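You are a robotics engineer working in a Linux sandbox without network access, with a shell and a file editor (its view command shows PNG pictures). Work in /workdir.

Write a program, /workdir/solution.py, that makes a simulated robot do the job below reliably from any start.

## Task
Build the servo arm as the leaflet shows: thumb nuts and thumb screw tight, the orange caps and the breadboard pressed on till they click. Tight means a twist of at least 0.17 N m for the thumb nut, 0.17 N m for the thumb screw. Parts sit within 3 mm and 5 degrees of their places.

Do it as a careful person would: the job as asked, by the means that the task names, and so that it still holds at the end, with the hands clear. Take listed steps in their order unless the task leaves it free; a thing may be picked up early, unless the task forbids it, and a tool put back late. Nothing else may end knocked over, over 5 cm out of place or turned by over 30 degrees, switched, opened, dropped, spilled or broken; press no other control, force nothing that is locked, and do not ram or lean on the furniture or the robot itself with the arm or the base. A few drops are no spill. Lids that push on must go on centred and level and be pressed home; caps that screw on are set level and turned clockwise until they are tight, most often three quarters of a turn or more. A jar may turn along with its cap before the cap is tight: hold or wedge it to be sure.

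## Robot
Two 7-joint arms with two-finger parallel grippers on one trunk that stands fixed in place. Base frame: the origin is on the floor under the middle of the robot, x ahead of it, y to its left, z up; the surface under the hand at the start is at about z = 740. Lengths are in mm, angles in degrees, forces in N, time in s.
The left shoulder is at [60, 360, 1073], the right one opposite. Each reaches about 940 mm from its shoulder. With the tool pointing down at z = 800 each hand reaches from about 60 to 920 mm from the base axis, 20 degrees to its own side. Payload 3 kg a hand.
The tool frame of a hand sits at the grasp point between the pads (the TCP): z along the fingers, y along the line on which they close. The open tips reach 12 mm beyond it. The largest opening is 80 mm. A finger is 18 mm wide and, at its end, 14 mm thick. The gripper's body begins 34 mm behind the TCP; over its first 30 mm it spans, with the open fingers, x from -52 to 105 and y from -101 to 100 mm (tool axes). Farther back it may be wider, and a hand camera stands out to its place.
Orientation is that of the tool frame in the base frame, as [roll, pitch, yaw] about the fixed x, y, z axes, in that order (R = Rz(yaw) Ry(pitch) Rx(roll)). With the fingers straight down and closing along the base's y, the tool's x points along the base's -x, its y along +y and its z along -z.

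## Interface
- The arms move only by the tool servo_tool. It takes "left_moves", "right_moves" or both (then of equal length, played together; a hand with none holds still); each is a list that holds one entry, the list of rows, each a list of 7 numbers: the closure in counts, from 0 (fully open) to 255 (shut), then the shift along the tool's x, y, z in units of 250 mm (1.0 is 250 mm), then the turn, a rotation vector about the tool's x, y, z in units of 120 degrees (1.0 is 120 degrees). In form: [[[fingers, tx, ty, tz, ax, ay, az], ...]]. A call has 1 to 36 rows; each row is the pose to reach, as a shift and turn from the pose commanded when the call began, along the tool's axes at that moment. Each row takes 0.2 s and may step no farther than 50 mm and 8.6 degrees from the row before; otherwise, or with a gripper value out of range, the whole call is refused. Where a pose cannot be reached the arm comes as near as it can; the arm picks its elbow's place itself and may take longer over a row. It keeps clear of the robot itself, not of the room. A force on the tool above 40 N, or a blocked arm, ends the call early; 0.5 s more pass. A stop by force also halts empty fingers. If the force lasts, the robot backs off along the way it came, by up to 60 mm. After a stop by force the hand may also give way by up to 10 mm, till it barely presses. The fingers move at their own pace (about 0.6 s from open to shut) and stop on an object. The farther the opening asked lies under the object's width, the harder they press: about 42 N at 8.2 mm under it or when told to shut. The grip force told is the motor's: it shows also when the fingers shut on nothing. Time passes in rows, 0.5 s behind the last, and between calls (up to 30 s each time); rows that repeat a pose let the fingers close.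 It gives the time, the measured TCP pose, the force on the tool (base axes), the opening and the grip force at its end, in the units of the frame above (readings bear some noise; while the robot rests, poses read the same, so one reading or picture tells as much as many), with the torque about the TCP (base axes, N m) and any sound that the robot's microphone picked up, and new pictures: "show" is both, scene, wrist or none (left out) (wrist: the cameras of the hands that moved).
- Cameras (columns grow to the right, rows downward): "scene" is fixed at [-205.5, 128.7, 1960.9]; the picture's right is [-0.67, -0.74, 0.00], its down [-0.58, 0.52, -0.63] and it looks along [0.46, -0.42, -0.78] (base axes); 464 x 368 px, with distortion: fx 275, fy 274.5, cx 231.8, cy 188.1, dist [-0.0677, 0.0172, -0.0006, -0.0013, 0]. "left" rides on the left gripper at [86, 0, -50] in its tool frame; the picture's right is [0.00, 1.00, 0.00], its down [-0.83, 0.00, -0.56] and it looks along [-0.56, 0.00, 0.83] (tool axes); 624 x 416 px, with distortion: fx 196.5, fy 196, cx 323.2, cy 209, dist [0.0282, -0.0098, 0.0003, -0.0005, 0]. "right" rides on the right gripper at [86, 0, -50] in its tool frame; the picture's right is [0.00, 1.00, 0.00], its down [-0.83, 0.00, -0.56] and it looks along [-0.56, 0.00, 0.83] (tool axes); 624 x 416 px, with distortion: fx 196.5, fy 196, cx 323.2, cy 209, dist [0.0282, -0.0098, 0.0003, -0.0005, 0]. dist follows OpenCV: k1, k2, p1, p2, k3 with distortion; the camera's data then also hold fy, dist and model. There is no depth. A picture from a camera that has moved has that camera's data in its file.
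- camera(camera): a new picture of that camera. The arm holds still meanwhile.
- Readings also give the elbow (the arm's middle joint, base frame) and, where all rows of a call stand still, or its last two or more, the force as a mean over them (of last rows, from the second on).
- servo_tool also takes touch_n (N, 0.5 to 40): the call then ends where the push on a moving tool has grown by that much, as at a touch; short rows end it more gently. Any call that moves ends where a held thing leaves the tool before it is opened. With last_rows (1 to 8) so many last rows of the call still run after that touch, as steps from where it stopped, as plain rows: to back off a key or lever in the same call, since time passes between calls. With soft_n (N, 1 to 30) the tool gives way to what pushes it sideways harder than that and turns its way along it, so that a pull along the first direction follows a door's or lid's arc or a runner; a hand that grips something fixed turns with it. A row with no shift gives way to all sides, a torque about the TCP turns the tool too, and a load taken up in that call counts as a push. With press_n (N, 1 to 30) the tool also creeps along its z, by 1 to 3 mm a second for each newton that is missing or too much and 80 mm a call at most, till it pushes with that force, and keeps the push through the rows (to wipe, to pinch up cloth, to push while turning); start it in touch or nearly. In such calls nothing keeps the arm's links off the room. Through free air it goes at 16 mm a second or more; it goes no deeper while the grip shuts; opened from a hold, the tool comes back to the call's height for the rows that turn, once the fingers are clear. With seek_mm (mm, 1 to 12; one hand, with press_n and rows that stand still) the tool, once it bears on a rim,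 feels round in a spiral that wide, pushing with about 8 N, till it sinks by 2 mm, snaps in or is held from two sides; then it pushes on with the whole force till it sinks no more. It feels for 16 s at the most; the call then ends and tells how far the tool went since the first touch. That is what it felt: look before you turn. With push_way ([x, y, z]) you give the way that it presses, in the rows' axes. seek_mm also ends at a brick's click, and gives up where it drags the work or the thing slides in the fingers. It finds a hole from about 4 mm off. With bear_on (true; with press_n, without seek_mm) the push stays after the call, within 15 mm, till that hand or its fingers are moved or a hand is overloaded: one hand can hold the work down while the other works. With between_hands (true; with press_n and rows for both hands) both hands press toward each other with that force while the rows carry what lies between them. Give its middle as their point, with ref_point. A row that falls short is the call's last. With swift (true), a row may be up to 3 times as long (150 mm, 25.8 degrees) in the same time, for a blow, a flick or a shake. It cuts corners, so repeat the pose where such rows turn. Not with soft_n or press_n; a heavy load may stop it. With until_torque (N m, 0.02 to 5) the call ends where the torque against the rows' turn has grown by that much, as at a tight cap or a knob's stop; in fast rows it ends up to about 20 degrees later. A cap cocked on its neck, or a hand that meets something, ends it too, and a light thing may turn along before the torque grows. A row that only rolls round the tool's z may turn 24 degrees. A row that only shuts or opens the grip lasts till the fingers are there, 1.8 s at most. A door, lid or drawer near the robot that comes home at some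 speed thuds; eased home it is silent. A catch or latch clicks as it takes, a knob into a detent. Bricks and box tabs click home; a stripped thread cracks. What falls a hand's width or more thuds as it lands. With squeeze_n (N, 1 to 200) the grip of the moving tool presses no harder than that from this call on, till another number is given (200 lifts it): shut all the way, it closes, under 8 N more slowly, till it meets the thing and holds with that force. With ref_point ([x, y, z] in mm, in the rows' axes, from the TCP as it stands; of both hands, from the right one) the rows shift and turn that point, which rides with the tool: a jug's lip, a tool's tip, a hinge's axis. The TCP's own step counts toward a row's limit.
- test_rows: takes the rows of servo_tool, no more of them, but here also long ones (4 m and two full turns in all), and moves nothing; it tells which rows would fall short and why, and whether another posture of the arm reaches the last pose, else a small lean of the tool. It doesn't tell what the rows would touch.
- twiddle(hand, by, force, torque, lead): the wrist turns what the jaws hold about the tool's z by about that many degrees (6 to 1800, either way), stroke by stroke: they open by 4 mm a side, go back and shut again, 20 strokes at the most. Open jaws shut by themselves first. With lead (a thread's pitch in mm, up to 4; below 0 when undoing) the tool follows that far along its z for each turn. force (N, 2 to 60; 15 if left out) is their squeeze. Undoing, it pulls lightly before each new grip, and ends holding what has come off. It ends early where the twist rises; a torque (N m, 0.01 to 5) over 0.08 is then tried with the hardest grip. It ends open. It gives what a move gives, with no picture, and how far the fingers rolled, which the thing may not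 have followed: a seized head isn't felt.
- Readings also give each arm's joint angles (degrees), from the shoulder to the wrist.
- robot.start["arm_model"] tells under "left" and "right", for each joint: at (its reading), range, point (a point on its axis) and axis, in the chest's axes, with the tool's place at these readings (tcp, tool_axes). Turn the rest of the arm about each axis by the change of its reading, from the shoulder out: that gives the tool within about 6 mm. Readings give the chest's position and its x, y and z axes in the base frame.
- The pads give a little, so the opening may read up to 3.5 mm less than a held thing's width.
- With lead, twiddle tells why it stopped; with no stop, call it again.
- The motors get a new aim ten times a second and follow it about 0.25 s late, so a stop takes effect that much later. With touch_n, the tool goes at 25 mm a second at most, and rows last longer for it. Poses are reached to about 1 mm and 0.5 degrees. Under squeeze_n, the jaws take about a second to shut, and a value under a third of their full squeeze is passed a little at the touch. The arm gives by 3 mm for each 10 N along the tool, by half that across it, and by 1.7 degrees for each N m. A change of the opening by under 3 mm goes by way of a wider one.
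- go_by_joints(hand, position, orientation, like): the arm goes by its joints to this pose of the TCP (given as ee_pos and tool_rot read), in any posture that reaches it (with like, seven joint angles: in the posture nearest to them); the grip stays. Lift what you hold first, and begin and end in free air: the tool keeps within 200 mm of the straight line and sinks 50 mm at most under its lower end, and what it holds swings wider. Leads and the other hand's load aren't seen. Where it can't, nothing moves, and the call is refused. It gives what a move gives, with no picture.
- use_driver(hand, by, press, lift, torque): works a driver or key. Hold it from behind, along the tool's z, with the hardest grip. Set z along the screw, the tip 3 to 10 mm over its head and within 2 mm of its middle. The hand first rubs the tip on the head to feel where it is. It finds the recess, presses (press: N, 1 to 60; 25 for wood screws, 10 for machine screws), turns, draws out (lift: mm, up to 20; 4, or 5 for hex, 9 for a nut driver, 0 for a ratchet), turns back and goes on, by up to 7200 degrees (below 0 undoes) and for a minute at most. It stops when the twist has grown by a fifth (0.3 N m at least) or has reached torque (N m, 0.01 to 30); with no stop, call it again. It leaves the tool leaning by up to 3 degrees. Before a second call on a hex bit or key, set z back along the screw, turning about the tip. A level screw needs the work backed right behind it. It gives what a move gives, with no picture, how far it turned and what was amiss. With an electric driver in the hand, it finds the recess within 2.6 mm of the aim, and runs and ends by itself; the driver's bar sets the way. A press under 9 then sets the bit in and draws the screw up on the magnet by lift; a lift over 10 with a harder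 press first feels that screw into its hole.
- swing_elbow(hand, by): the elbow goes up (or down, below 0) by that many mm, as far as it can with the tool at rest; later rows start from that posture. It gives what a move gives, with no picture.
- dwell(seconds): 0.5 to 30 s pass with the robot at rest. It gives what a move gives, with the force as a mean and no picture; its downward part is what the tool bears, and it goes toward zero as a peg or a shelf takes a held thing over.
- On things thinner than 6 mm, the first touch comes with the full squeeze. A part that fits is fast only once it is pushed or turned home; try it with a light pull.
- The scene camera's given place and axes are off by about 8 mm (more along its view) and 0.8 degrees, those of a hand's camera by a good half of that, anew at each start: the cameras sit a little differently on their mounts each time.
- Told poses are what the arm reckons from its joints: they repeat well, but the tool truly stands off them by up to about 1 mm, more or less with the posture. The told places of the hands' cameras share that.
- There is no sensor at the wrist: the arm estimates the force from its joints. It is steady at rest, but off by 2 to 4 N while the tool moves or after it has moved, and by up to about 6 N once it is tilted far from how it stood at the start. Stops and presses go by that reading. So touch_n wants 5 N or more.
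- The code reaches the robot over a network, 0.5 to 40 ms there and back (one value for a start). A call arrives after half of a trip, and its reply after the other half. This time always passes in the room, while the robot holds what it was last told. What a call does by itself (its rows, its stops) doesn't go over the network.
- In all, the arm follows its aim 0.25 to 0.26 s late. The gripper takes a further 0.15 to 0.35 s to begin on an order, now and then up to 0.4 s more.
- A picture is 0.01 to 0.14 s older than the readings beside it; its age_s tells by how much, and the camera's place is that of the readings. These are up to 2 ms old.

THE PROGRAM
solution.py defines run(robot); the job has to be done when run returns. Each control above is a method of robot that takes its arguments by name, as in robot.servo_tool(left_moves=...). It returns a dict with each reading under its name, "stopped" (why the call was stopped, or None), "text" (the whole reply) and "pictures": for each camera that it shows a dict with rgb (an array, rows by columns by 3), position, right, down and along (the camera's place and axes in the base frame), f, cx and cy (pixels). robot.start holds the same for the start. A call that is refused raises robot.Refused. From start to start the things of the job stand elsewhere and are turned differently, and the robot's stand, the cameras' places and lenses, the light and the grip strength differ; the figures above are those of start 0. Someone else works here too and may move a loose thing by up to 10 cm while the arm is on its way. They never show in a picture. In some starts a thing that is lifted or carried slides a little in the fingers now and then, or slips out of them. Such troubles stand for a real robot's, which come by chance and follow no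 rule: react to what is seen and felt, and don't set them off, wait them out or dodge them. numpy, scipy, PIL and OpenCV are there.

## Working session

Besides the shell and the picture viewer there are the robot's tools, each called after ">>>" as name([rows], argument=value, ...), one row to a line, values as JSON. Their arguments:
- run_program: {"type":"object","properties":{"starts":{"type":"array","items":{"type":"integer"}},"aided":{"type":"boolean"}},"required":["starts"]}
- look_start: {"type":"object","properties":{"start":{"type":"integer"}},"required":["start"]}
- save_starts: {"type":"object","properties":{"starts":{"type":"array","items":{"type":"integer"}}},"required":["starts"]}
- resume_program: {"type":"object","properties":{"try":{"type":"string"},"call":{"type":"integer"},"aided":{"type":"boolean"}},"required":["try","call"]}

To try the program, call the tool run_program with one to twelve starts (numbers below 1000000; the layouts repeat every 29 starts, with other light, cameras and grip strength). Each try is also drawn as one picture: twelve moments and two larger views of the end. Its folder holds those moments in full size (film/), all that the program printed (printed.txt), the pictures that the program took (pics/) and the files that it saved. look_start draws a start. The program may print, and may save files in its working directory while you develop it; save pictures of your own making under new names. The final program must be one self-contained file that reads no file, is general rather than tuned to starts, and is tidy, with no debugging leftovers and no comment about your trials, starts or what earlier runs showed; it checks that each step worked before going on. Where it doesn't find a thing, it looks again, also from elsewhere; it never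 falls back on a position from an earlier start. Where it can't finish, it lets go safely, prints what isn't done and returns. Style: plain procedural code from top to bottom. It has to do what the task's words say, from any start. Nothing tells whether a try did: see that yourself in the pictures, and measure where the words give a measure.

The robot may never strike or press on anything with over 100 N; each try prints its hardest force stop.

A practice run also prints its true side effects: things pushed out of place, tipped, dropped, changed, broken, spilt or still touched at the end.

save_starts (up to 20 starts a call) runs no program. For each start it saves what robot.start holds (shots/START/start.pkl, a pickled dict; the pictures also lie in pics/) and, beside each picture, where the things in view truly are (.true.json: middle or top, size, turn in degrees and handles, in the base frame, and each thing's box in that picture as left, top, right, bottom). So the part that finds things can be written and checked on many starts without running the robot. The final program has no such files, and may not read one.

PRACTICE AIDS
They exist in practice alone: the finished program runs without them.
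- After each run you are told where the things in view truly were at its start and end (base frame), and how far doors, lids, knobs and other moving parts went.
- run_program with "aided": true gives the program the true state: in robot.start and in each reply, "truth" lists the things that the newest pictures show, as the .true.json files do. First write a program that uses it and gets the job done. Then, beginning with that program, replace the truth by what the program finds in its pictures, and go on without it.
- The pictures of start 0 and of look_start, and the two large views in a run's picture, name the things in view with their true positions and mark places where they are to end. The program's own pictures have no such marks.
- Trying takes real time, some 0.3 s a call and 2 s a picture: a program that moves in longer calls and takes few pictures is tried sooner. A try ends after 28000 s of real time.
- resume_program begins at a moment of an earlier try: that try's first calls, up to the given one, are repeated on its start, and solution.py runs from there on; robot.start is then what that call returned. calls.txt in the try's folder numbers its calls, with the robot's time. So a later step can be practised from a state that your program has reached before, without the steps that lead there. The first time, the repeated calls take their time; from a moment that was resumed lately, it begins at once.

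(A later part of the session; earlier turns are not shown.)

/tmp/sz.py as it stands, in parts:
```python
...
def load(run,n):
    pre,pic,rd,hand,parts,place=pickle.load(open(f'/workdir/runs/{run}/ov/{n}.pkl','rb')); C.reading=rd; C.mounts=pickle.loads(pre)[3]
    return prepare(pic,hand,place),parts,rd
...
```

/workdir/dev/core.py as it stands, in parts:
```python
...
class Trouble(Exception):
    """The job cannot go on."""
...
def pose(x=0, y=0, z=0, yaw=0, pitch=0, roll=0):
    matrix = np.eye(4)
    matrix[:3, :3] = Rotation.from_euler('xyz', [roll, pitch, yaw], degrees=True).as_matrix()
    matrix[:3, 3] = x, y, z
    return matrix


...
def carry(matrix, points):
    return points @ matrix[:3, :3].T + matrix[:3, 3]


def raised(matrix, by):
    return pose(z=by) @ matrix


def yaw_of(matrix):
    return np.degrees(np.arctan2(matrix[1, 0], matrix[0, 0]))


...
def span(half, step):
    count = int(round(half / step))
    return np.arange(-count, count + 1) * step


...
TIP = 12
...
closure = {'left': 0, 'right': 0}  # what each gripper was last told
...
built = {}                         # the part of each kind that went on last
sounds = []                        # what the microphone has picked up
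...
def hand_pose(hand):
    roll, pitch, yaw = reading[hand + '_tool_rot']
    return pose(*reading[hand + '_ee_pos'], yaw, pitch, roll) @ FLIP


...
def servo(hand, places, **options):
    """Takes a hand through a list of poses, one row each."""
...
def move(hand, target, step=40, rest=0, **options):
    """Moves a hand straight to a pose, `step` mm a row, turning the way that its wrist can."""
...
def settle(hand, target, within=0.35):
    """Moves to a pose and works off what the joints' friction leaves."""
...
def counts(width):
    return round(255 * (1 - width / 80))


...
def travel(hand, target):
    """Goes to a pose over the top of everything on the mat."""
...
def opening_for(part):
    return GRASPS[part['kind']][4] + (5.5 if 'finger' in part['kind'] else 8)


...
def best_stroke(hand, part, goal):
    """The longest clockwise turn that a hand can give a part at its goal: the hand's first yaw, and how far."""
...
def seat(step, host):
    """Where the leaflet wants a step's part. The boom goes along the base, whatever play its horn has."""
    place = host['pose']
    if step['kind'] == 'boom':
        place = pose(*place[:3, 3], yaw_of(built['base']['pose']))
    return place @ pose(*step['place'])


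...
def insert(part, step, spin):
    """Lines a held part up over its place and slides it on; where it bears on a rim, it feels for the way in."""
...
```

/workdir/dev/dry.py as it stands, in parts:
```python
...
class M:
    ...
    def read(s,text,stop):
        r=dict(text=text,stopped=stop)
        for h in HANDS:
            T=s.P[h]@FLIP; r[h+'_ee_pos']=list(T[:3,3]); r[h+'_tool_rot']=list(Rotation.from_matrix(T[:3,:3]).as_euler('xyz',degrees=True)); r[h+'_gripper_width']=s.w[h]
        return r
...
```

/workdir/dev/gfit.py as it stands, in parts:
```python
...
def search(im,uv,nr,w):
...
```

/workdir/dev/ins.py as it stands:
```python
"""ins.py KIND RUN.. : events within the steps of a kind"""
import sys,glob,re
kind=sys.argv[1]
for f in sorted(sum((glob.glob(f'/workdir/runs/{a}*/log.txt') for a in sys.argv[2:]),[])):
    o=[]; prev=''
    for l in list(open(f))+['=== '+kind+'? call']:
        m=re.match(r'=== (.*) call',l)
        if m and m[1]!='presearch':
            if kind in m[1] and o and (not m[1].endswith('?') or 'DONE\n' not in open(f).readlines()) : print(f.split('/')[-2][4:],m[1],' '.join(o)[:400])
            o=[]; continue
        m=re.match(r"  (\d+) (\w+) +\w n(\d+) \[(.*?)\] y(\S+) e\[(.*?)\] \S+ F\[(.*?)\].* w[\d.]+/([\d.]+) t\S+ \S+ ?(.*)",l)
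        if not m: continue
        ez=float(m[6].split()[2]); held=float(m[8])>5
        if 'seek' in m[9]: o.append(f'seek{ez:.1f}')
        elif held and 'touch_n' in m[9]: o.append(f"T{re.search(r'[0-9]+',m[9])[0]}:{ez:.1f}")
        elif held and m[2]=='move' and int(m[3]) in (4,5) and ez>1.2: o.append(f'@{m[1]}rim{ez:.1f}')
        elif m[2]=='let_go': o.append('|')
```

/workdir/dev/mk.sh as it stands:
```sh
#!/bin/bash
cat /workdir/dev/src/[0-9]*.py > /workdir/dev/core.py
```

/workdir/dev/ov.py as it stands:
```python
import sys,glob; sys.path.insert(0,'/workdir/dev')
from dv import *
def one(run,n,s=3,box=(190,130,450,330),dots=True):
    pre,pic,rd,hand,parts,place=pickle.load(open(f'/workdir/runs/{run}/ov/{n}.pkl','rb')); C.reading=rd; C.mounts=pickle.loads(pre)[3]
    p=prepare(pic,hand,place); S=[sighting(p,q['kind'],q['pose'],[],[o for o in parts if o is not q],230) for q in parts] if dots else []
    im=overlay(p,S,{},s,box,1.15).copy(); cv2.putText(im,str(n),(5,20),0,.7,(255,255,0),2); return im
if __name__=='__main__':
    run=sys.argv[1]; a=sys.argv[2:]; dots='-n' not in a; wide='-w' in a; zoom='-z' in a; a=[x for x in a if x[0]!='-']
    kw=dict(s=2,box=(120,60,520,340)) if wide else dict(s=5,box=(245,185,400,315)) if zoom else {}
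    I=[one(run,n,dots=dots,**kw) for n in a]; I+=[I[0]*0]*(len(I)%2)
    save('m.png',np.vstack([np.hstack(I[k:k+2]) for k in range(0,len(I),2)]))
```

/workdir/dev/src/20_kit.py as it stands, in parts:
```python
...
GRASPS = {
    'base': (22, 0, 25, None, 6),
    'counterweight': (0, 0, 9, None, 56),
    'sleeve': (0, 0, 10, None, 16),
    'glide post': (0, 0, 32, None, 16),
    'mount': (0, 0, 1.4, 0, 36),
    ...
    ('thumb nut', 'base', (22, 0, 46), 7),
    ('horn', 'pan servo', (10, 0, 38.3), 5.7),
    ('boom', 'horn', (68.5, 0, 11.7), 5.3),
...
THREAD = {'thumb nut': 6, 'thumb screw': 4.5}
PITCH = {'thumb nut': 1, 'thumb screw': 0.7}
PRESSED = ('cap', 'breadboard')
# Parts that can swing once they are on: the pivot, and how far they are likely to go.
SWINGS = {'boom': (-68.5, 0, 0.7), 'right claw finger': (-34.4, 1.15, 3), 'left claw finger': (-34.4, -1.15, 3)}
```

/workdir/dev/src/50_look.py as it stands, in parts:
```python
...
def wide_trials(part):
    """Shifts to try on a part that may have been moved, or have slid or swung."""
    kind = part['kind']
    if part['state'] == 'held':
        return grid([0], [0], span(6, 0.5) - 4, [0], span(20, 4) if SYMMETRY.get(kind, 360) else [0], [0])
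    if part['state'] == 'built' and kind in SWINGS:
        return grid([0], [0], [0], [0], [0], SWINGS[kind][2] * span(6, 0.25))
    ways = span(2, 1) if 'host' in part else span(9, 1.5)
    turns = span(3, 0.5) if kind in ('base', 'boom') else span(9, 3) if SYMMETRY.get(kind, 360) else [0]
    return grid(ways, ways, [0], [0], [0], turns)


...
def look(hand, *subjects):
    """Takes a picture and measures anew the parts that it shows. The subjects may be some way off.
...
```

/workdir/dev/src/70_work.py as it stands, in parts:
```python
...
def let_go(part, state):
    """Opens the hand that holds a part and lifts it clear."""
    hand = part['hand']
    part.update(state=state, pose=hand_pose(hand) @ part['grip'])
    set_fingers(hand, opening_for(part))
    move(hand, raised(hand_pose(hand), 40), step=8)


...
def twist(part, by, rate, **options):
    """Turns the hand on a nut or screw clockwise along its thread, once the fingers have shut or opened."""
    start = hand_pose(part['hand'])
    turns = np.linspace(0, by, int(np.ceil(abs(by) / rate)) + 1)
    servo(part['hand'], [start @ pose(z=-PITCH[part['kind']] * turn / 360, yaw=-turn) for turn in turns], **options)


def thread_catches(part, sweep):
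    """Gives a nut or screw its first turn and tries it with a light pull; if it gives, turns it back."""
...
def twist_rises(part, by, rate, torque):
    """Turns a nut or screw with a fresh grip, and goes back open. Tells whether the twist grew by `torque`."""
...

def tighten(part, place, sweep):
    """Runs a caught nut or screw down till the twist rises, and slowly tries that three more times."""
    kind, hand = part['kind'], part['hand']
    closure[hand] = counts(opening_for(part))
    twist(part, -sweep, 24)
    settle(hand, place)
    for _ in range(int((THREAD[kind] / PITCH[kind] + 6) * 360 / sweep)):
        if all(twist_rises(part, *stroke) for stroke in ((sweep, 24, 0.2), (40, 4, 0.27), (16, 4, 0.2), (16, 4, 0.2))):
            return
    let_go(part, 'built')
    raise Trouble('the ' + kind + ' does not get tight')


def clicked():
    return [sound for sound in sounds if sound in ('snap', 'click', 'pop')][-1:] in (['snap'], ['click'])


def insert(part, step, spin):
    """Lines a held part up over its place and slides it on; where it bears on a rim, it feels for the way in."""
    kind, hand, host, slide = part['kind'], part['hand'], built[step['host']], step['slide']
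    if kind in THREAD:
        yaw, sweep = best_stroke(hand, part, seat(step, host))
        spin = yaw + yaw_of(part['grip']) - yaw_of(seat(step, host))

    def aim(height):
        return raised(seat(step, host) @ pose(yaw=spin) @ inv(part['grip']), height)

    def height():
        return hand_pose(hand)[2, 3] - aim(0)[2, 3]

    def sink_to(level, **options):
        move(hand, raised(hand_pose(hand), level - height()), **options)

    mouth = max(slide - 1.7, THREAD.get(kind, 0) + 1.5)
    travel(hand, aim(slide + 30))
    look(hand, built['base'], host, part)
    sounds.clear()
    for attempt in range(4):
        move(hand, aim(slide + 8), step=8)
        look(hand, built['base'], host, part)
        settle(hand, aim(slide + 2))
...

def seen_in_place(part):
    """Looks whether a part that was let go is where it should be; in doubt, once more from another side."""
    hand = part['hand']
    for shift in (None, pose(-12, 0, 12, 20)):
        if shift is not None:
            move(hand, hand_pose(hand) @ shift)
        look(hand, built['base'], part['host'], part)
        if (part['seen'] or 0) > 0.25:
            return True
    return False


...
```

>>> resume_program(try="026_start14", call=241, aided=true)

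```text
start 14: the program ran to its end; ended at 680 s after 214 calls; force stops 0; side effects: none; picture: runs/027_start14/film.png
truly, at the start (base frame, mm): fibreboard arm base middle [790.0, -25.0, 778.0], turned -90.0 degrees; counterweight middle [762.0, 201.0, 759.0], turned -90.0 degrees; spacer sleeve middle [620.0, 197.0, 761.0], turned -90.0 degrees; counterweight middle [848.0, 205.0, 759.0], turned -90.0 degrees; spacer sleeve middle [688.0, 250.0, 761.0], turned -90.0 degrees; black servo mount middle [690.0, 60.0, 759.0], turned -90.0 degrees; pan servo middle [689.0, 175.0, 771.0], turned -98.0 degrees; silver servo clamp middle [690.0, -80.0, 761.0], turned -90.0 degrees; glide post middle [765.0, 267.0, 775.0], turned -90.0 degrees; servo horn middle [620.0, -183.0, 757.0], turned -70.0 degrees; arm boom middle [620.0, -44.0, 772.0], turned -90.0 degrees; claw servo middle [687.0, -185.0, 764.0], turned -80.0 degrees; left claw finger middle [828.0, -270.0, 756.0], turned -90.0 degrees; right claw finger middle [767.0, -270.0, 756.0], turned -90.0 degrees; claw cover middle [695.0, -303.0, 759.0], turned -90.0 degrees; thumb nut middle [618.0, 90.0, 756.0], turned -90.0 degrees
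truly, at the end (base frame, mm): fibreboard arm base middle [769.0, -21.0, 778.0], turned -91.0 degrees; counterweight middle [771.0, 104.0, 768.0], turned -91.0 degrees; spacer sleeve middle [770.0, 42.0, 770.0], turned -106.0 degrees; counterweight middle [771.0, 105.0, 788.0], turned -105.0 degrees; spacer sleeve middle [768.0, -43.0, 770.0], turned -106.0 degrees; black servo mount middle [769.0, 0.0, 784.0], turned -91.0 degrees; pan servo middle [769.0, -1.0, 783.0], turned -91.0 degrees; silver servo clamp middle [769.0, -1.0, 791.0], turned -91.0 degrees; glide post middle [766.0, -132.0, 784.0], turned -90.0 degrees; servo horn middle [620.0, -183.0, 757.0], turned -70.0 degrees; arm boom middle [620.0, -44.0, 772.0], turned -90.0 degrees; claw servo middle [687.0, -185.0, 764.0], turned -80.0 degrees; left claw finger middle [828.0, -270.0, 756.0], turned -90.0 degrees; right claw finger middle [767.0, -270.0, 756.0], turned -90.0 degrees; claw cover middle [695.0, -303.0, 759.0], turned -90.0 degrees; thumb nut middle [770.0, 41.0, 801.0], turned 3.0 degrees
```

>>> resume_program(try="026_start15", call=253, aided=true)

```text
start 15: the program ran to its end; ended at 609 s after 153 calls; force stops 0; side effects: none; picture: runs/028_start15/film.png
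truly, at the start (base frame, mm): fibreboard arm base middle [790.0, -25.0, 778.0], turned -90.0 degrees; counterweight middle [762.0, 201.0, 759.0], turned -90.0 degrees; spacer sleeve middle [620.0, 197.0, 761.0], turned -90.0 degrees; counterweight middle [848.0, 205.0, 759.0], turned -90.0 degrees; spacer sleeve middle [688.0, 250.0, 761.0], turned -90.0 degrees; black servo mount middle [690.0, 60.0, 759.0], turned -90.0 degrees; pan servo middle [689.0, 175.0, 771.0], turned -98.0 degrees; silver servo clamp middle [690.0, -80.0, 761.0], turned -90.0 degrees; glide post middle [765.0, 267.0, 775.0], turned -90.0 degrees; servo horn middle [620.0, -183.0, 757.0], turned -70.0 degrees; arm boom middle [620.0, -44.0, 772.0], turned -90.0 degrees; claw servo middle [687.0, -185.0, 764.0], turned -80.0 degrees; left claw finger middle [828.0, -270.0, 756.0], turned -90.0 degrees; right claw finger middle [767.0, -270.0, 756.0], turned -90.0 degrees; claw cover middle [695.0, -303.0, 759.0], turned -90.0 degrees; thumb nut middle [618.0, 90.0, 756.0], turned -90.0 degrees
truly, at the end (base frame, mm): fibreboard arm base middle [770.0, -20.0, 778.0], turned -91.0 degrees; counterweight middle [773.0, 105.0, 768.0], turned -91.0 degrees; spacer sleeve middle [771.0, 42.0, 770.0], turned -108.0 degrees; counterweight middle [774.0, 105.0, 788.0], turned -105.0 degrees; spacer sleeve middle [769.0, -42.0, 770.0], turned -106.0 degrees; black servo mount middle [770.0, 0.0, 784.0], turned -91.0 degrees; pan servo middle [770.0, 0.0, 783.0], turned -91.0 degrees; silver servo clamp middle [770.0, 0.0, 791.0], turned -91.0 degrees; glide post middle [768.0, -132.0, 784.0], turned -90.0 degrees; servo horn middle [620.0, -183.0, 757.0], turned -70.0 degrees; arm boom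 middle [620.0, -44.0, 772.0], turned -90.0 degrees; claw servo middle [687.0, -185.0, 764.0], turned -80.0 degrees; left claw finger middle [828.0, -270.0, 756.0], turned -90.0 degrees; right claw finger middle [768.0, -270.0, 756.0], turned -90.0 degrees; claw cover middle [695.0, -303.0, 759.0], turned -90.0 degrees; thumb nut middle [772.0, 42.0, 801.0], turned -4.0 degrees
```

```bash
cd /workdir; grep -E '^C |seek|first touch' runs/027_start14/log.txt | cut -c1-150; cat > /tmp/m.py <<'E'
import sys,re
for run in sys.argv[1:]:
    cur=None
    for l in open(f'/workdir/runs/{run}/log.txt'):
        m=re.match(r'M (open|first|again) (\S+) Tz (\S+) F .*? w (\S+) (.*)',l)
        if m:
            if m[1]!=cur: cur=m[1]; print('\n'+run,cur,end=': ')
            y=re.findall(r', (-?[\d.]+)\)',m[5]); print(f"{float(m[2]):.0f}:{m[3]}"+(f"({float(y[0]):.0f})" if y else ''),end=' ')
        elif l.startswith('M '): print('|',l.strip()[2:-5],end='')
        elif 'twist_ris' in l and 'until' in l and cur=='again': print(' short',re.search(r'\] ([\d.]+) F',l)[1],end='')
    print()
E
python3 /tmp/m.py 027_start14 028_start15
```

```text
C blocked? 262 [0.52 -0.62 5.33 0.24 -0.72 0.03] F [0.4, -1.4, 0.0] T [0.3, 0.07, 0.04] w 35.1 24.1 t 391.2 real 45
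    ! 263 servo_tool the right tool went since the first touch: [-0.4, -0.7, -0.6] | stopped in row 2 (right hand): it sank and bears again, or is hel
  263 <module>  r n2 [770.1 -0.3 808.3] y89 e[-0.1 -0.9 -0.9] 0.7 F[0.2 0.0 -0.1] Tz-0.10 w35.1/24.2 t399 39.7s {'press_n': 8, 'seek_mm': 2}
C after seek 263 [-0.46 -0.53 4.51 0.13 -1.42 -0.08] F [0.2, 0.0, -0.1] T [0.15, 0.03, -0.1] w 35.1 24.2 t 399.1 real 85
C blocked? 269 [0.31 -0.97 5.46 -0.06 -0.28 0.05] F [1.2, -1.1, -0.9] T [0.02, 0.09, 0.14] w 35.1 24.4 t 405.4 real 100
C after w1 270 [0.70 -1.05 4.75 0.03 -0.58 -0.05] F [-1.7, -1.2, 2.5] T [0.14, 0.01, 0.15] w 35.1 23.7 t 408.5 real 110
C blocked? 279 [-0.18 -0.78 5.95 -0.15 -0.27 -0.02] F [-0.7, -0.3, 1.3] T [0.03, -0.07, 0.06] w 35.1 23.8 t 417.0 real 123
C after w2 280 [0.67 -1.46 5.18 -0.45 -0.67 0.08] F [-1.0, -0.8, 6.0] T [0.34, -0.07, 0.04] w 35.1 24.0 t 420.1 real 131
C blocked? 289 [-0.04 -0.75 6.17 0.31 -0.32 0.05] F [0.0, -0.3, 0.6] T [0.07, 0.0, 0.16] w 35.1 24.2 t 428.6 real 144
C after w1 290 [0.47 -0.94 6.10 0.31 -0.32 -0.05] F [-3.4, -2.7, 6.6] T [0.04, 0.0, 0.17] w 35.1 23.5 t 431.7 real 152
C blocked? 295 [0.04 -0.46 6.20 -0.11 -0.16 0.22] F [-1.0, -1.4, 1.1] T [0.11, -0.1, 0.06] w 35.1 24.4 t 437.2 real 165
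    ! 296 servo_tool right hand out of reach, approached as far as the arm can: row 2 (row 2: the arm is stretched; short by 0.0 mm and 0.0 degrees) |
  296 <module>  r n2 [770.7 1.1 808.7] y89 e[-2.5 -1.0 -7.2] 0.3 F[0.4 0.1 0.8] Tz0.14 w35.1/23.5 t445 19.2s {'press_n': 8, 'seek_mm': 2}
C after seek 296 [-0.53 2.04 -1.05 -0.30 -0.15 0.02] F [0.4, 0.1, 0.8] T [0.05, 0.01, 0.14] w 35.1 23.5 t 444.7 real 184
C blocked? 301 [0.31 0.25 -0.61 0.27 -0.10 -0.28] F [-0.1, -1.3, 0.5] T [0.09, -0.05, 0.07] w 35.1 23.6 t 450.4 real 192
C blocked? 309 [-0.21 -0.33 -0.48 -0.02 -0.11 -0.22] F [1.1, -1.0, 0.2] T [0.01, 0.23, 0.18] w 35.1 24.3 t 458.2 real 201

027_start14 open: 5:0.07(155) 10:-0.18(155) 15:-0.11(155) 20:-0.18(155) 25:-0.21(155) 30:-0.11(155) 
027_start14 first: 5:-0.06(9) 10:0.00(9) 15:0.08(9) 20:0.25(9) 25:0.11(9) 30:0.22(8) 35:-0.01(8) 40:-0.16(8) 45:-0.15(8) 50:-0.17(8) 55:0.20(8) 60:0.14(8) 65:-0.09(7) 70:0.01(7) 75:-0.16(7) 80:0.11(7) 85:0.12(7) 90:0.02(7) 95:-0.03(7) 100:-0.10(7) 105:-0.07(7) 110:0.13(7) 115:0.27(6) 120:-0.02(6) 125:0.22(6) 130:0.00(6) 
027_start14 again: 3:0.10(6) 6:0.01(5) 9:-0.04(5) 12:-0.02(5) 15:-0.06(5) 18:0.05(5) 21:-0.14(5) 24:-0.05(5) 27:0.11(5) 30:0.15(5) 33:0.09(4) 36:0.14(4) 39:0.22(4) 42:0.18(4)  short 38.3| stop 0.1 4 True  short 38.2| stop 0.15 4 True  short 36.1| stop 0.2 4 True  short 36.2| stop 0.25 4 True  short 35.0| stop 0.3 4 True  short 0.1| stop 0.35 4 False | end [(801.0, 

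028_start15 open: 5:-0.11(155) 10:-0.37(155) 15:-0.18(155) 20:0.01(155) 25:-0.13(155) 30:-0.03(155) 
028_start15 first: 5:-0.09(3) 10:-0.12(3) 15:-0.30(3) 20:-0.25(3) 25:-0.17(3) 30:0.14(3) 35:0.02(3) 40:0.13(2) 45:-0.12(2) 50:-0.20(2) 55:-0.05(2) 60:-0.10(2) 65:-0.08(2) 70:0.02(1) 75:-0.38(1) 80:-0.14(1) 85:-0.28(1) 90:0.10(1) 95:0.03(1) 100:-0.30(1) 105:-0.19(1) 110:-0.39(1) 115:-0.10(1) 120:0.11(0) 125:-0.12(0) 130:-0.02(0) 
028_start15 again: 3:-0.17(0) 6:-0.13(0) 9:-0.12(-1) 12:-0.04(-1) 15:-0.16(-1) 18:0.08(-1) 21:-0.04(-1) 24:-0.07(-1) 27:-0.37(-1) 30:-0.23(-1) 33:-0.29(-1) 36:-0.15(-2) 39:-0.09(-2) 42:0.10(-2)  short 30.8| stop 0.1 4 True  short 29.9| stop 0.15 4 True  short 0.4| stop 0.2 4 False  short 28.7| stop 0.25 4 True  short 0.3| stop 0.3 4 False  short 0.2| stop 0.35 4 False | end [(801.0, -
```

```bash
cd /workdir; cat > /tmp/s.py <<'E'
import sys,glob,re; sys.path.insert(0,'/workdir/dev')
from dv import *
def T(d,n):
    rd=pickle.load(open(f'{d}/ov/{n}.pkl','rb'))[2]; return {t['name']:t for t in rd['truth'] if 'centre' in t}
for d in sorted(glob.glob('/workdir/runs/02[356]_start*')):
    txt=open(d+'/log.txt').read()
    if '=== pan servo' not in txt: continue
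    a=txt.split('=== pan servo')[0]; n=re.findall(r'LOOK (\d+)',a)[-1]; t=T(d,n); b=t['fibreboard arm base']; B=pose(*b['centre'],b['yaw']); o=d[-11:]
    for k in ('black servo mount','pan servo'):
        if k in t: o+=f" | {k[-5:]} {carry(inv(B),np.array(t[k]['centre']))[:2].round(1)} y{t[k]['yaw']-b['yaw']:.0f} t{t[k]['tilt']}"
    seg=txt.split('=== pan servo')[1].split('=== clamp')[0]
    print(o,'blocked',len(re.findall(r'e\[\S+ \S+ [5-9]\.\d\].*touch_n\': 10',seg)))
print(t['pan servo'],t['black servo mount'])
for f in sorted(glob.glob('/workdir/runs/026*/log.txt')):
    L=open(f).read().split('\n'); o=f[-20:-8]
    for i,l in enumerate(L):
        if l.startswith(('=== boom','=== thumb screw','=== breadb')): o+=' | '+re.search(r'REL base \[.*?\] (\S+)',L[i+1])[1]+' '+re.search(r'boom \[.*? (\S+)\]',L[i+1])[1]
    print(o)
E
python3 /tmp/s.py; python3 dev/ov.py 026_start14 246 256 -z -n
```

```text
/023_start1 | mount [-21.   0.] y0 t0 | servo [-20.   0.] y0 t0 blocked 1
/023_start2 | mount [-21.   1.] y0 t0 | servo [-20.   1.] y0 t0 blocked 1
/023_start4 | mount [-19.    0.7] y0 t0 | servo [-19.    0.7] y0 t0 blocked 2
/025_start3 | mount [-19.   -0.3] y0 t0 | servo [-20.   -0.3] y0 t0 blocked 0
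/025_start5 | mount [-20.   1.] y0 t0 | servo [-20.   1.] y0 t0 blocked 1
/025_start6 | mount [-21.   0.] y0 t0 | servo [-20.   0.] y1 t0 blocked 0
/025_start8 | mount [-20.   0.] y-1 t0 | servo [-21.   0.] y0 t0 blocked 0
026_start10 | mount [-19.  -1.] y0 t0 | servo [-19.  -1.] y0 t0 blocked 5
026_start11 | mount [-20.   0.] y0 t0 | servo [-20.   0.] y0 t0 blocked 0
026_start13 | mount [-21.    1.6] y0 t0 | servo [-20.    1.7] y0 t0 blocked 3
026_start14 | mount [-20.   -0.3] y0 t0 | servo [-21.   -0.4] y0 t0 blocked 32
026_start15 | mount [-20.   -0.3] y0 t0 | servo [-20.   -0.3] y0 t0 blocked 1
026_start16 | mount [-20.   1.] y0 t0 | servo [-21.   1.] y0 t0 blocked 0
026_start18 | mount [-20.   0.] y0 t0 | servo [-20.   0.] y0 t0 blocked 0
/026_start9 | mount [-20.   -0.3] y0 t0 | servo [-20.   -1.3] y0 t0 blocked 2
{'name': 'pan servo', 'centre': [768.0, 0.0, 783.0], 'size': [54.0, 20.0, 44.0], 'yaw': -91.0, 'tilt': 0, 'foot_top_z': [761.0, 805.0]} {'name': 'black servo mount', 'centre': [769.0, 0.0, 784.0], 'size': [108.0, 36.0, 5.0], 'yaw': -91.0, 'tilt': 0, 'foot_top_z': [782.0, 787.0]}
/026_start10 | -90.7 -0.0 | -90.6 0.2 | -90.6 1.5
/026_start11 | -90.6 -0.0 | -90.5 0.8 | -90.6 1.2
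/026_start13 | -91.1 -0.2 | -90.5 0.0 | -88.7 1.5
/026_start14
/026_start15
/026_start16 | -90.7 -0.0 | -90.5 0.2 | -90.6 0.8
/026_start18 | -90.9 -0.3 | -90.8 1.1 | -90.8 0.5
s/026_start9 | -91.1 0.2 | -91.0 -0.0 | -91.2 1.8
```

View /workdir/view/m.png

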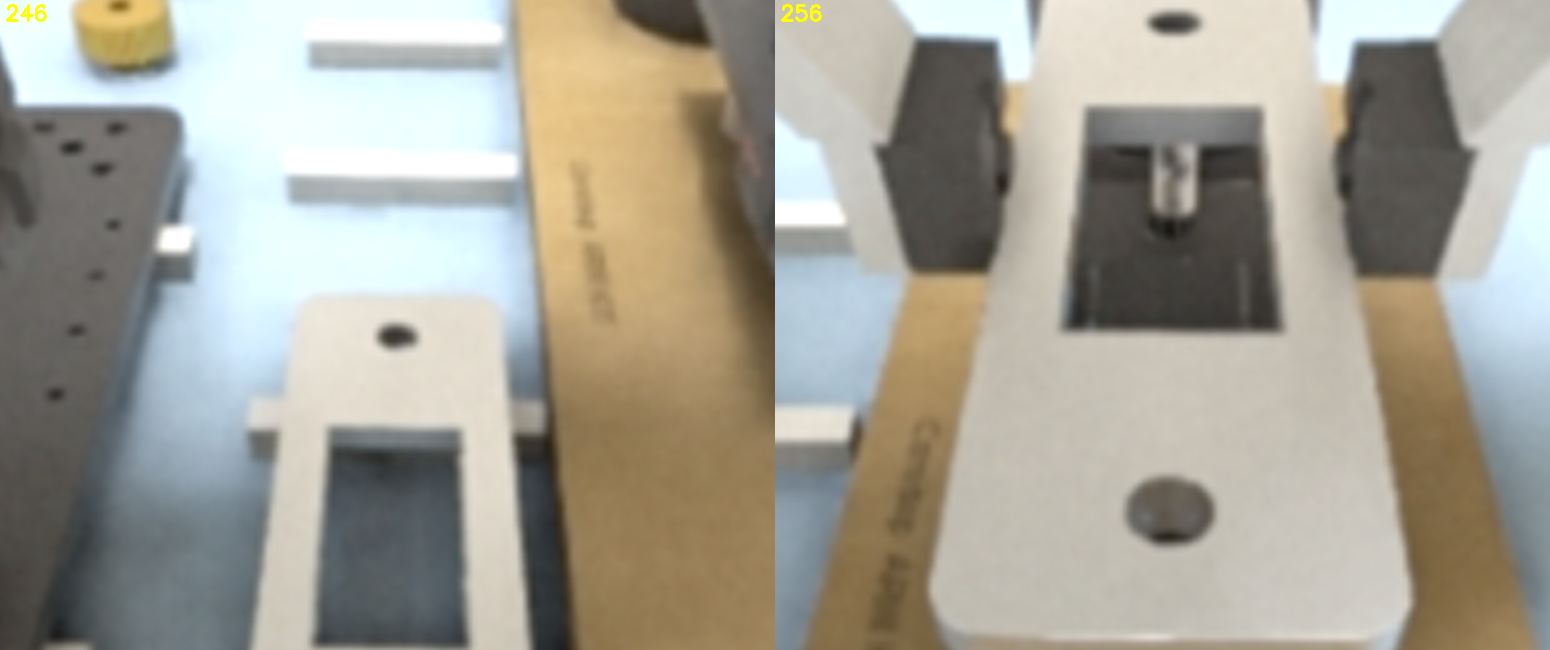

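```bash
cd /workdir; for k in counter sleeve post mount 'pan servo' horn boom screw 'claw servo' finger cover bread; do python3 dev/ins.py "$k" 023 025 026 | grep -v '?' | grep -E 'seek|rim[2-9]|T10:[2-9]|T10:1[0-9]' | cut -c1-170; done
```

```text
start1 counterweight T10:2.0 |
start1 counterweight T10:2.0 |
start2 counterweight T10:2.4 |
start2 counterweight T10:2.8 |
start3 counterweight T10:2.1 |
start4 counterweight T10:2.4 |
start4 counterweight T10:2.8 |
start1 sleeve T10:2.1 |
start2 sleeve T10:2.7 |
start2 sleeve T10:2.5 |
start3 sleeve T10:2.1 |
start3 sleeve T10:2.2 |
start4 sleeve T10:2.3 |
start4 sleeve T10:2.1 |
start2 glide post T8:0.4 | T10:2.3 |
start4 glide post T8:0.4 | T10:2.0 |
start4 mount T10:2.0 |
start2 pan servo T10:2.4 |
start4 pan servo T10:2.1 |
start2 horn @449rim1.8 T10:2.2 |
start4 horn @389rim2.2 T10:1.8 |
start13 horn @400rim2.7 @405rim2.8 seek-5.5 T10:0.6 |
start16 horn @364rim1.3 @369rim2.2 seek-4.6 T10:0.9 |
start18 horn @426rim3.1 @435rim3.1 seek-6.0 T10:0.4 |
start9 horn @504rim3.5 @510rim3.5 seek-5.9 T10:0.9 |
start1 boom T8:0.4 | T10:2.2 |
start2 boom T8:0.8 | T10:2.1 |
start13 boom T8:0.8 | @448rim1.6 @453rim1.5 seek-4.0 T10:0.5 |
start1 claw servo T10:2.1 |
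start2 claw servo T10:2.0 |
start4 claw servo T10:2.1 |
start9 claw servo @635rim2.9 T10:1.2 |
start1 right claw finger @523rim3.2 T10:2.8 |
start2 right claw finger T10:2.5 |
start11 right claw finger T10:2.0 |
start1 cover T10:2.0 |
start4 cover T10:2.1 |
start10 cover T10:2.1 |
```

```bash
cd /workdir; for s in 13 16 18 9 10 11; do echo "-- $s"; awk '/=== thumb nut/{c++} c==2{print} /=== horn/{exit}' runs/026_start$s/log.txt | grep -E 'HELD horn|first touch|SUB horn.*pan|n[45] .*e\[\S+ \S+ [1-9]|let_go' | tail -7 | sed -E 's/count:[0-9]*; //g; s/(mount|clamp|sleev|glide|thumb):[0-9]*; //g; s/dz\S+ mat\S+ //; s/\| stopped.*//; s/T-base[^;]*; //; s/ servo_tool the (left|right) tool went since the//' | cut -c1-215; done | tail -44
```

```text
-- 13
  400 move      r n4 [768.2 -11.5 815.7] y69 e[0.6 0.2 2.7] 0.5 F[-1.0 -0.2 6.8] Tz0.04 w30.5/24.8 t652 3.5s 
  LOOK 403 SUB base 0.97 d[-0.1 -0.3 0.0]; SUB pan servo 0.62 d[-0.0 -0.3 0.1]; HELD horn 0.53 d[0.1 0.1 -0.0] r[0.1 -0.8 -0.1]; T-pan s[-0.5 -3.5 -0.6]0; T-horn[0.1 -0.2 -0.9]3 tilt2 2.5s
  405 move      r n5 [768.3 -11.4 815.7] y69 e[0.6 0.0 2.8] 0.1 F[-0.8 -0.6 6.4] Tz0.08 w30.5/24.8 t657 3.2s 
    ! 406 first touch: [0.0, 2.3, -5.8] 
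  408 let_go    r n3 [769.0 -8.9 813.0] y69 e[-0.2 -0.2 -1.3] 0.0 F[-0.4 0.8 1.3] Tz0.09 w39.5/0.0 t663 2.0s 
  LOOK 410 SUB base 0.96 d[-0.0 0.4 0.1]; SUB pan servo 0.23 d[-0.0 0.3 0.1]; SUB horn 0.23 d[-0.0 0.3 0.1]; T-pan s[-1.1 -3.5 -0.7]1; T-horn[-0.3 -3.5 0.1]3 2.0s
  LOOK 412 SUB base 0.95 d[-0.1 -0.0 -0.1]; SUB horn 0.28 d[-0.1 0.0 -0.0]; T-pan s[-1.1 -3.4 -0.7]1; T-horn[-0.2 -3.4 0.1]3 2.1s
-- 16
  LOOK 361 SUB base 0.94 d[0.1 -0.0 -0.1]; SUB pan servo 0.41 d[2.5 -1.2 0.4]; HELD horn 0.57 d[0.0 0.1 0.0] r[0.3 0.1 -0.0]; T-pan s[-1.2 -2.4 0.0]1; T-horn[0.5 -0.1 1.2]0 2.7s
  364 move      r n4 [767.8 -13.4 817.1] y70 e[0.0 0.7 1.3] 0.1 F[0.3 2.6 3.4] Tz-0.02 w30.4/35.2 t616 4.9s 
  LOOK 367 SUB base 0.94 d[-0.1 -0.2 -0.0]; SUB pan servo 0.46 d[-0.1 -0.2 0.0]; HELD horn 0.50 d[0.9 0.1 0.0] r[0.2 -3.5 -0.0]; T-pan s[-1.3 -2.4 -0.2]1; T-horn[-0.1 -0.3 0.8]2 tilt4 2.6s
  369 move      r n4 [767.6 -13.6 816.9] y70 e[0.6 1.1 2.2] 0.2 F[-0.4 3.5 3.6] Tz-0.04 w30.4/34.3 t622 2.9s 
    ! 370 first touch: [0.8, 0.8, -0.2] 
  372 let_go    r n3 [769.3 -10.8 814.5] y71 e[-0.1 -0.1 0.1] 0.1 F[0.0 1.4 0.4] Tz-0.15 w40.3/0.1 t630 3.1s 
  LOOK 374 SUB base 0.92 d[-0.1 0.1 0.1]; SUB pan servo 0.45 d[-2.5 1.2 0.2]; SUB horn 0.53 d[-2.5 1.3 0.1]; T-pan s[-0.2 0.2 -0.2]1; T-horn[-0.1 0.2 0.6]2 2.1s
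-- 18
  LOOK 424 SUB base 0.98 d[-0.0 0.2 0.0]; SUB pan servo 0.63 d[2.2 -0.4 1.0]; HELD horn 0.57 d[0.0 0.0 -0.0] r[-0.2 -0.0 0.0]; T-pan s[-0.2 -2.5 -0.7]1; T-horn[-0.3 -0.2 -0.0]1 tilt1 2.5s
  426 move      r n5 [768.0 -13.0 816.3] y70 e[0.8 0.4 3.1] 0.1 F[-0.6 -0.7 5.5] Tz0.08 w30.4/40.5 t682 3.0s 
  LOOK 429 SUB base 0.96 d[-0.1 -0.1 0.0]; SUB pan servo 0.58 d[-0.1 -0.1 -0.0]; HELD horn 0.59 d[0.0 -0.0 -0.0] r[-0.2 -0.0 -0.0]; T-pan s[-1.3 -3.5 -0.7]1; T-horn[-0.0 -0.2 -0.7]1 2.3s
  435 move      r n4 [767.2 -12.7 816.3] y71 e[0.7 0.3 3.1] 0.2 F[0.4 -0.7 4.3] Tz-0.07 w30.4/41.0 t690 3.4s 
    ! 436 first touch: [-0.2, 0.8, -6.0] 
  438 let_go    r n3 [768.0 -11.6 813.4] y71 e[0.2 -0.2 -0.9] 0.0 F[1.2 -0.2 0.2] Tz0.11 w40.3/0.0 t695 3.0s 
  LOOK 440 SUB base 0.93 d[0.2 0.1 0.0]; SUB pan servo 0.49 d[-0.2 0.4 -0.0]; SUB horn 0.72 d[-0.5 0.5 -0.1]; T-pan s[-0.9 -2.3 -0.5]1; T-horn[-0.8 -1.0 0.3]1 2.2s
-- 9
  LOOK 500 SUB base 0.98 d[0.1 0.1 0.0]; SUB pan servo 0.61 d[2.3 -0.4 0.2]; HELD horn 0.51 d[0.0 0.1 0.0] r[0.2 0.0 -0.0]; T-pan s[-0.8 -1.4 -0.0]0; T-horn[-0.3 0.5 0.5]1 2.2s
  504 move      r n4 [767.7 -13.1 817.6] y69 e[0.9 0.0 3.5] 0.1 F[-3.3 0.2 2.8] Tz0.03 w30.4/31.1 t806 2.8s 
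  LOOK 507 SUB base 0.98 d[-0.3 -0.2 0.0]; SUB pan servo 0.59 d[-0.2 -0.2 0.2]; HELD horn 0.57 d[0.1 0.1 0.0] r[0.1 -0.5 -0.0]; T-pan s[-1.0 -2.2 0.1]0; T-horn[0.1 0.7 1.0]1 tilt1 2.3s
  510 move      r n5 [767.9 -12.8 817.8] y69 e[0.2 -0.1 3.5] 0.1 F[-3.3 0.3 5.1] Tz0.12 w30.4/31.5 t812 2.8s 
    ! 511 first touch: [0.0, 1.2, -5.7] 
  513 let_go    r n3 [768.4 -11.5 815.4] y69 e[-0.1 0.1 -1.1] 0.0 F[-1.1 0.9 -2.2] Tz0.04 w39.4/0.0 t817 1.8s 
  LOOK 515 SUB base 0.97 d[0.0 0.3 -0.1]; SUB pan servo 0.33 d[0.1 0.5 -0.4]; SUB horn 0.25 d[0.1 0.4 -0.4]; T-pan s[-0.4 -1.3 0.3]-0; T-horn[-0.6 -1.3 1.1]3 2.1s
-- 10
  LOOK 439 SUB base 0.98 d[0.5 -0.6 -0.0]; SUB pan servo 0.66 d[0.5 -0.5 0.4]; HELD horn 0.67 d[0.2 -0.0 0.3] r[-0.0 0.1 -0.1]; T-pan s[0.1 0.5 0.1]1; T-horn[0.1 -0.1 0.6]1 2.4s
  LOOK 441 SUB base 0.98 d[0.2 0.1 -0.0]; SUB pan servo 0.62 d[2.4 -0.7 0.2]; HELD horn 0.63 d[0.0 0.1 0.0] r[0.1 0.0 -0.0]; T-pan s[-0.6 -1.9 0.3]1; T-horn[0.5 0.4 0.4]1 2.3s
  449 let_go    r n3 [768.1 -13.5 815.9] y70 e[0.1 -0.6 -1.4] 0.5 F[0.0 0.8 1.0] Tz-0.05 w39.4/0.0 t710 1.9s 
  LOOK 451 SUB base 0.96 d[-0.1 -0.0 -0.0]; SUB pan servo 0.62 d[0.0 0.2 -0.5]; SUB horn 0.77 d[-1.0 0.1 -1.5]; T-pan s[-0.4 -2.0 0.3]1; T-horn[0.6 0.1 1.1]-0 2.1s
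-- 11
  LOOK 461 SUB base 0.94 d[-0.2 -0.3 -0.1]; SUB pan servo 0.85 d[0.2 -0.5 -0.0]; HELD horn 0.57 d[-0.0 0.1 -0.0] r[0.2 0.3 -0.1]; T-pan s[0.1 0.1 -0.1]0; T-horn[-0.8 0.9 0.5]0 3.0s
  LOOK 463 SUB base 0.95 d[0.1 -0.1 0.1]; SUB pan servo 0.47 d[-0.0 -0.1 0.5]; HELD horn 0.54 d[0.0 0.0 -0.0] r[0.0 -0.1 -0.0]; T-pan s[-0.0 0.2 0.1]1; T-horn[-0.4 0.5 0.4]0 2.6s
  469 move      r n4 [768.5 -10.1 817.8] y70 e[0.2 0.2 1.0] 0.0 F[1.6 0.4 -0.2] Tz0.14 w30.3/44.0 t763 1.8s 
  471 let_go    r n3 [768.8 -9.9 815.1] y70 e[-0.3 0.0 -1.4] 0.0 F[0.8 -0.3 0.4] Tz0.19 w39.3/0.1 t766 3.3s 
  LOOK 473 SUB base 0.93 d[-0.1 0.1 0.0]; SUB pan servo 0.49 d[-0.0 0.5 -0.2]; SUB horn 0.65 d[0.1 0.5 -0.2]; T-pan s[-0.6 0.2 -0.0]-0; T-horn[-0.5 1.0 0.8]1 2.5s
```

```bash
cd /workdir; awk '/=== cap/{c++} c==2{print}' runs/026_start9/log.txt | grep -E 'DROP|SEARCH|FOUND|LOOK|===' | sed -E 's/count:[0-9]*; //g; s/(mount|clamp|sleev|glide|thumb):[0-9]*; //g; s/dz\S+ mat\S+ //' | cut -c1-190 | head -8; python3 - <<'E'
p='dev/src/20_kit.py'; s=open(p).read()
s=s.replace("('horn', 'pan servo', (10, 0, 38.3), 5.7)","('horn', 'clamp', (10, 0, 12.3), 5.7)")
s=s.replace("""PRESSED = ('cap', 'breadboard')
""","""PRESSED = ('cap', 'breadboard')
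# Where to try, in a part's own frame, when it bears on an edge.
PECKS = ((0, 0), (1.3, 0), (-1.3, 0), (0, 1.3), (0, -1.3), (1.1, 1.1), (-1.1, -1.1), (1.1, -1.1), (-1.1, 1.1))
""")
open(p,'w').write(s)
p='dev/src/50_look.py'; s=open(p).read()
s=s.replace("ways = span(2, 1) if 'host' in part else span(9, 1.5)","ways = [0] if 'host' in part else span(9, 1.5)")
open(p,'w').write(s)
p='dev/src/70_work.py'; s=open(p).read()
a=s.index('def tighten('); b=s.index('def seen_in_place(')
s=s[:a]+'''def tighten(part, place, sweep):
    """Runs a caught nut or screw down and on, till the fingers slip over it at their hardest grip."""
    kind, hand = part['kind'], part['hand']
    closure[hand] = counts(opening_for(part))
    twist(part, -sweep, 24)
    settle(hand, place)
    needed = 360 * THREAD[kind] / PITCH[kind] + 90
    for turned in np.arange(sweep, 2 * needed, sweep):
        twist_rises(part, sweep, 24, 0.45)
        if turned > needed and twist_rises(part, 40, 4, 0.12):
            return
    let_go(part, 'built')
    raise Trouble('the ' + kind + ' does not get tight')


def clicked():
    return [sound for sound in sounds if sound in ('snap', 'click', 'pop')][-1:] in (['snap'], ['click'])


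def height_over(part, goal):
    return (hand_pose(part['hand']) @ part['grip'] - goal)[2, 3]


def sink_to(part, goal, level, **options):
    hand = part['hand']
    move(hand, raised(hand_pose(hand), level - height_over(part, goal)), **options)


def gets_past(part, goal, edge, below):
    """Eases a part past an edge at some height. While it bears on that, it tries beside, and then feels round."""
    hand = part['hand']
    for x, y in PECKS:
        if x or y:
            beside = goal @ pose(x, y, edge + 2) @ inv(part['grip'])
            servo(hand, [raised(goal, edge - 2) @ inv(part['grip']), beside, beside])
        sink_to(part, goal, edge - 3, step=1.7, rest=1)
        if height_over(part, goal) < below:
            return True
    servo(hand, [hand_pose(hand)] * 2, press_n=8, seek_mm=3)
    return height_over(part, goal) < below


def slides_down(part, goal, edge):
    """Lowers a part from its mouth at `edge` to its place, to its thread or to where it has to be pressed."""
    kind = part['kind']
    floor = THREAD.get(kind, 0)
    for _ in range(3):
        if not gets_past(part, goal, edge, max(edge - 1.7, floor + 1.5)):
            return False
        if kind in PRESSED:
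            return True
        sink_to(part, goal, floor - (1.8 if floor else 0.6), step=5, rest=1, touch_n=8)
        edge = height_over(part, goal)
        if edge < floor + 1.5:
            return True
    return False


def snaps_on(part, goal):
    for push in (8, 13, 18, 24):
        sink_to(part, goal, -3 - push / 1.6, step=1.5, touch_n=push)
        if clicked():
            return True
    return False


def insert(part, step, spin):
    """Lines a held part up over its place and slides, presses or screws it on."""
    kind, hand, host, slide = part['kind'], part['hand'], built[step['host']], step['slide']
    if kind in THREAD:
        yaw, sweep = best_stroke(hand, part, seat(step, host))
        spin = yaw + yaw_of(part['grip']) - yaw_of(seat(step, host))

    def aim(height):
        return seat(step, host) @ pose(z=height, yaw=spin) @ inv(part['grip'])

    travel(hand, aim(slide + 30))
    look(hand, built['base'], host, part)
    sounds.clear()
    for _ in range(3):
        move(hand, aim(slide + 8), step=8)
        look(hand, built['base'], host, part)
        settle(hand, aim(slide + 2))
        goal = aim(0) @ part['grip']
        if slides_down(part, goal, slide):
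            if kind in THREAD and thread_catches(part, sweep):
                tighten(part, pose(*goal[:3, 3] + (0, 0, GRASPS[kind][2] + TIP + 0.5), yaw), sweep)
                return True
            if kind not in THREAD and (kind not in PRESSED or snaps_on(part, goal)):
                return True
        sink_to(part, goal, slide + 6, step=8)
    return False


'''+s[b:]
open(p,'w').write(s)
E
bash dev/mk.sh; python3 dev/dry.py 2>&1 | tail -5
```

```text
=== cap call 803 t 1241 real 2222
  LOOK 808 SUB breadboard 0.88 d[-1.2 0.5 -0.2] 1.4s
  DROPPED breadboard 814 hand at [624.3 261.2 876.2] rows 6 to [624.8 261.2 875.9] t 1259.6
  SEARCH breadboard 814 missing ['breadboard']
=== presearch call 814 t 1260 real 2237
  FOUND [('breadboard', '[622.8 270.7 749.6]', -70, [])] missing []
  LOOK 845 SUB breadboard 0.87 d[-0.4 0.2 -0.1] 1.5s
  LOOK 853 SUB base 0.80 d[1.9 -0.7 -0.1]; boom:53; HELD breadboard 0.75 d[0.0 -0.1 -0.0] r[-0.2 -0.0 -0.1]; T-base[-0.7 -0.5 0.1]-0; T-bread[-0.9 -0.2 0.6]-0 2.0s
true_up right [ 768.73 -168.5   885.99] 89.99833078593316 72.5427804999672
true_up right [ 771.23 -168.5   885.99] 89.99833078593322 70.1302207307292
true_up right [ 768.73 -168.5   885.99] 89.99833078593322 72.54279004659577
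The servo arm is built.
486 calls
```

```bash
cd /workdir && ls dev dev/src && wc -l dev/src/*.py && cat dev/go.sh && cat dev/mk.sh
```

```text
dev:
__pycache__
ba.py
cal.py
ckpt
core.py
dry.py
dv.py
fake.py
g6.py
geo.py
gfit.pkl
gfit.py
gmodels.py
go.sh
hs.py
ins.py
mk.sh
mv.py
nuts.py
ov.py
plantest.py
relook.py
sm.py
src
tr.py
v6.py

dev/src:
10_head.py
20_kit.py
25_move.py
30_see.py
40_find.py
50_look.py
60_plan.py
70_work.py
80_run.py
   70 dev/src/10_head.py
  201 dev/src/20_kit.py
  126 dev/src/25_move.py
  170 dev/src/30_see.py
  212 dev/src/40_find.py
   79 dev/src/50_look.py
  121 dev/src/60_plan.py
  294 dev/src/70_work.py
   19 dev/src/80_run.py
 1292 total
#!/bin/bash
# go.sh [RUN CALL [KEND]] : write a dev stub
bash /workdir/dev/mk.sh
if [ -z "$1" ]; then B="begin(robot); steps(-2,20)"; else B="steps(begin(robot,('$1',$2))['k'],${3:-20})"; fi
cat > /workdir/solution.py <<EOT
import sys
sys.path.insert(0,'/workdir/dev')
from hs import *
def run(robot):
    $B
EOT
#!/bin/bash
cat /workdir/dev/src/[0-9]*.py > /workdir/dev/core.py
```

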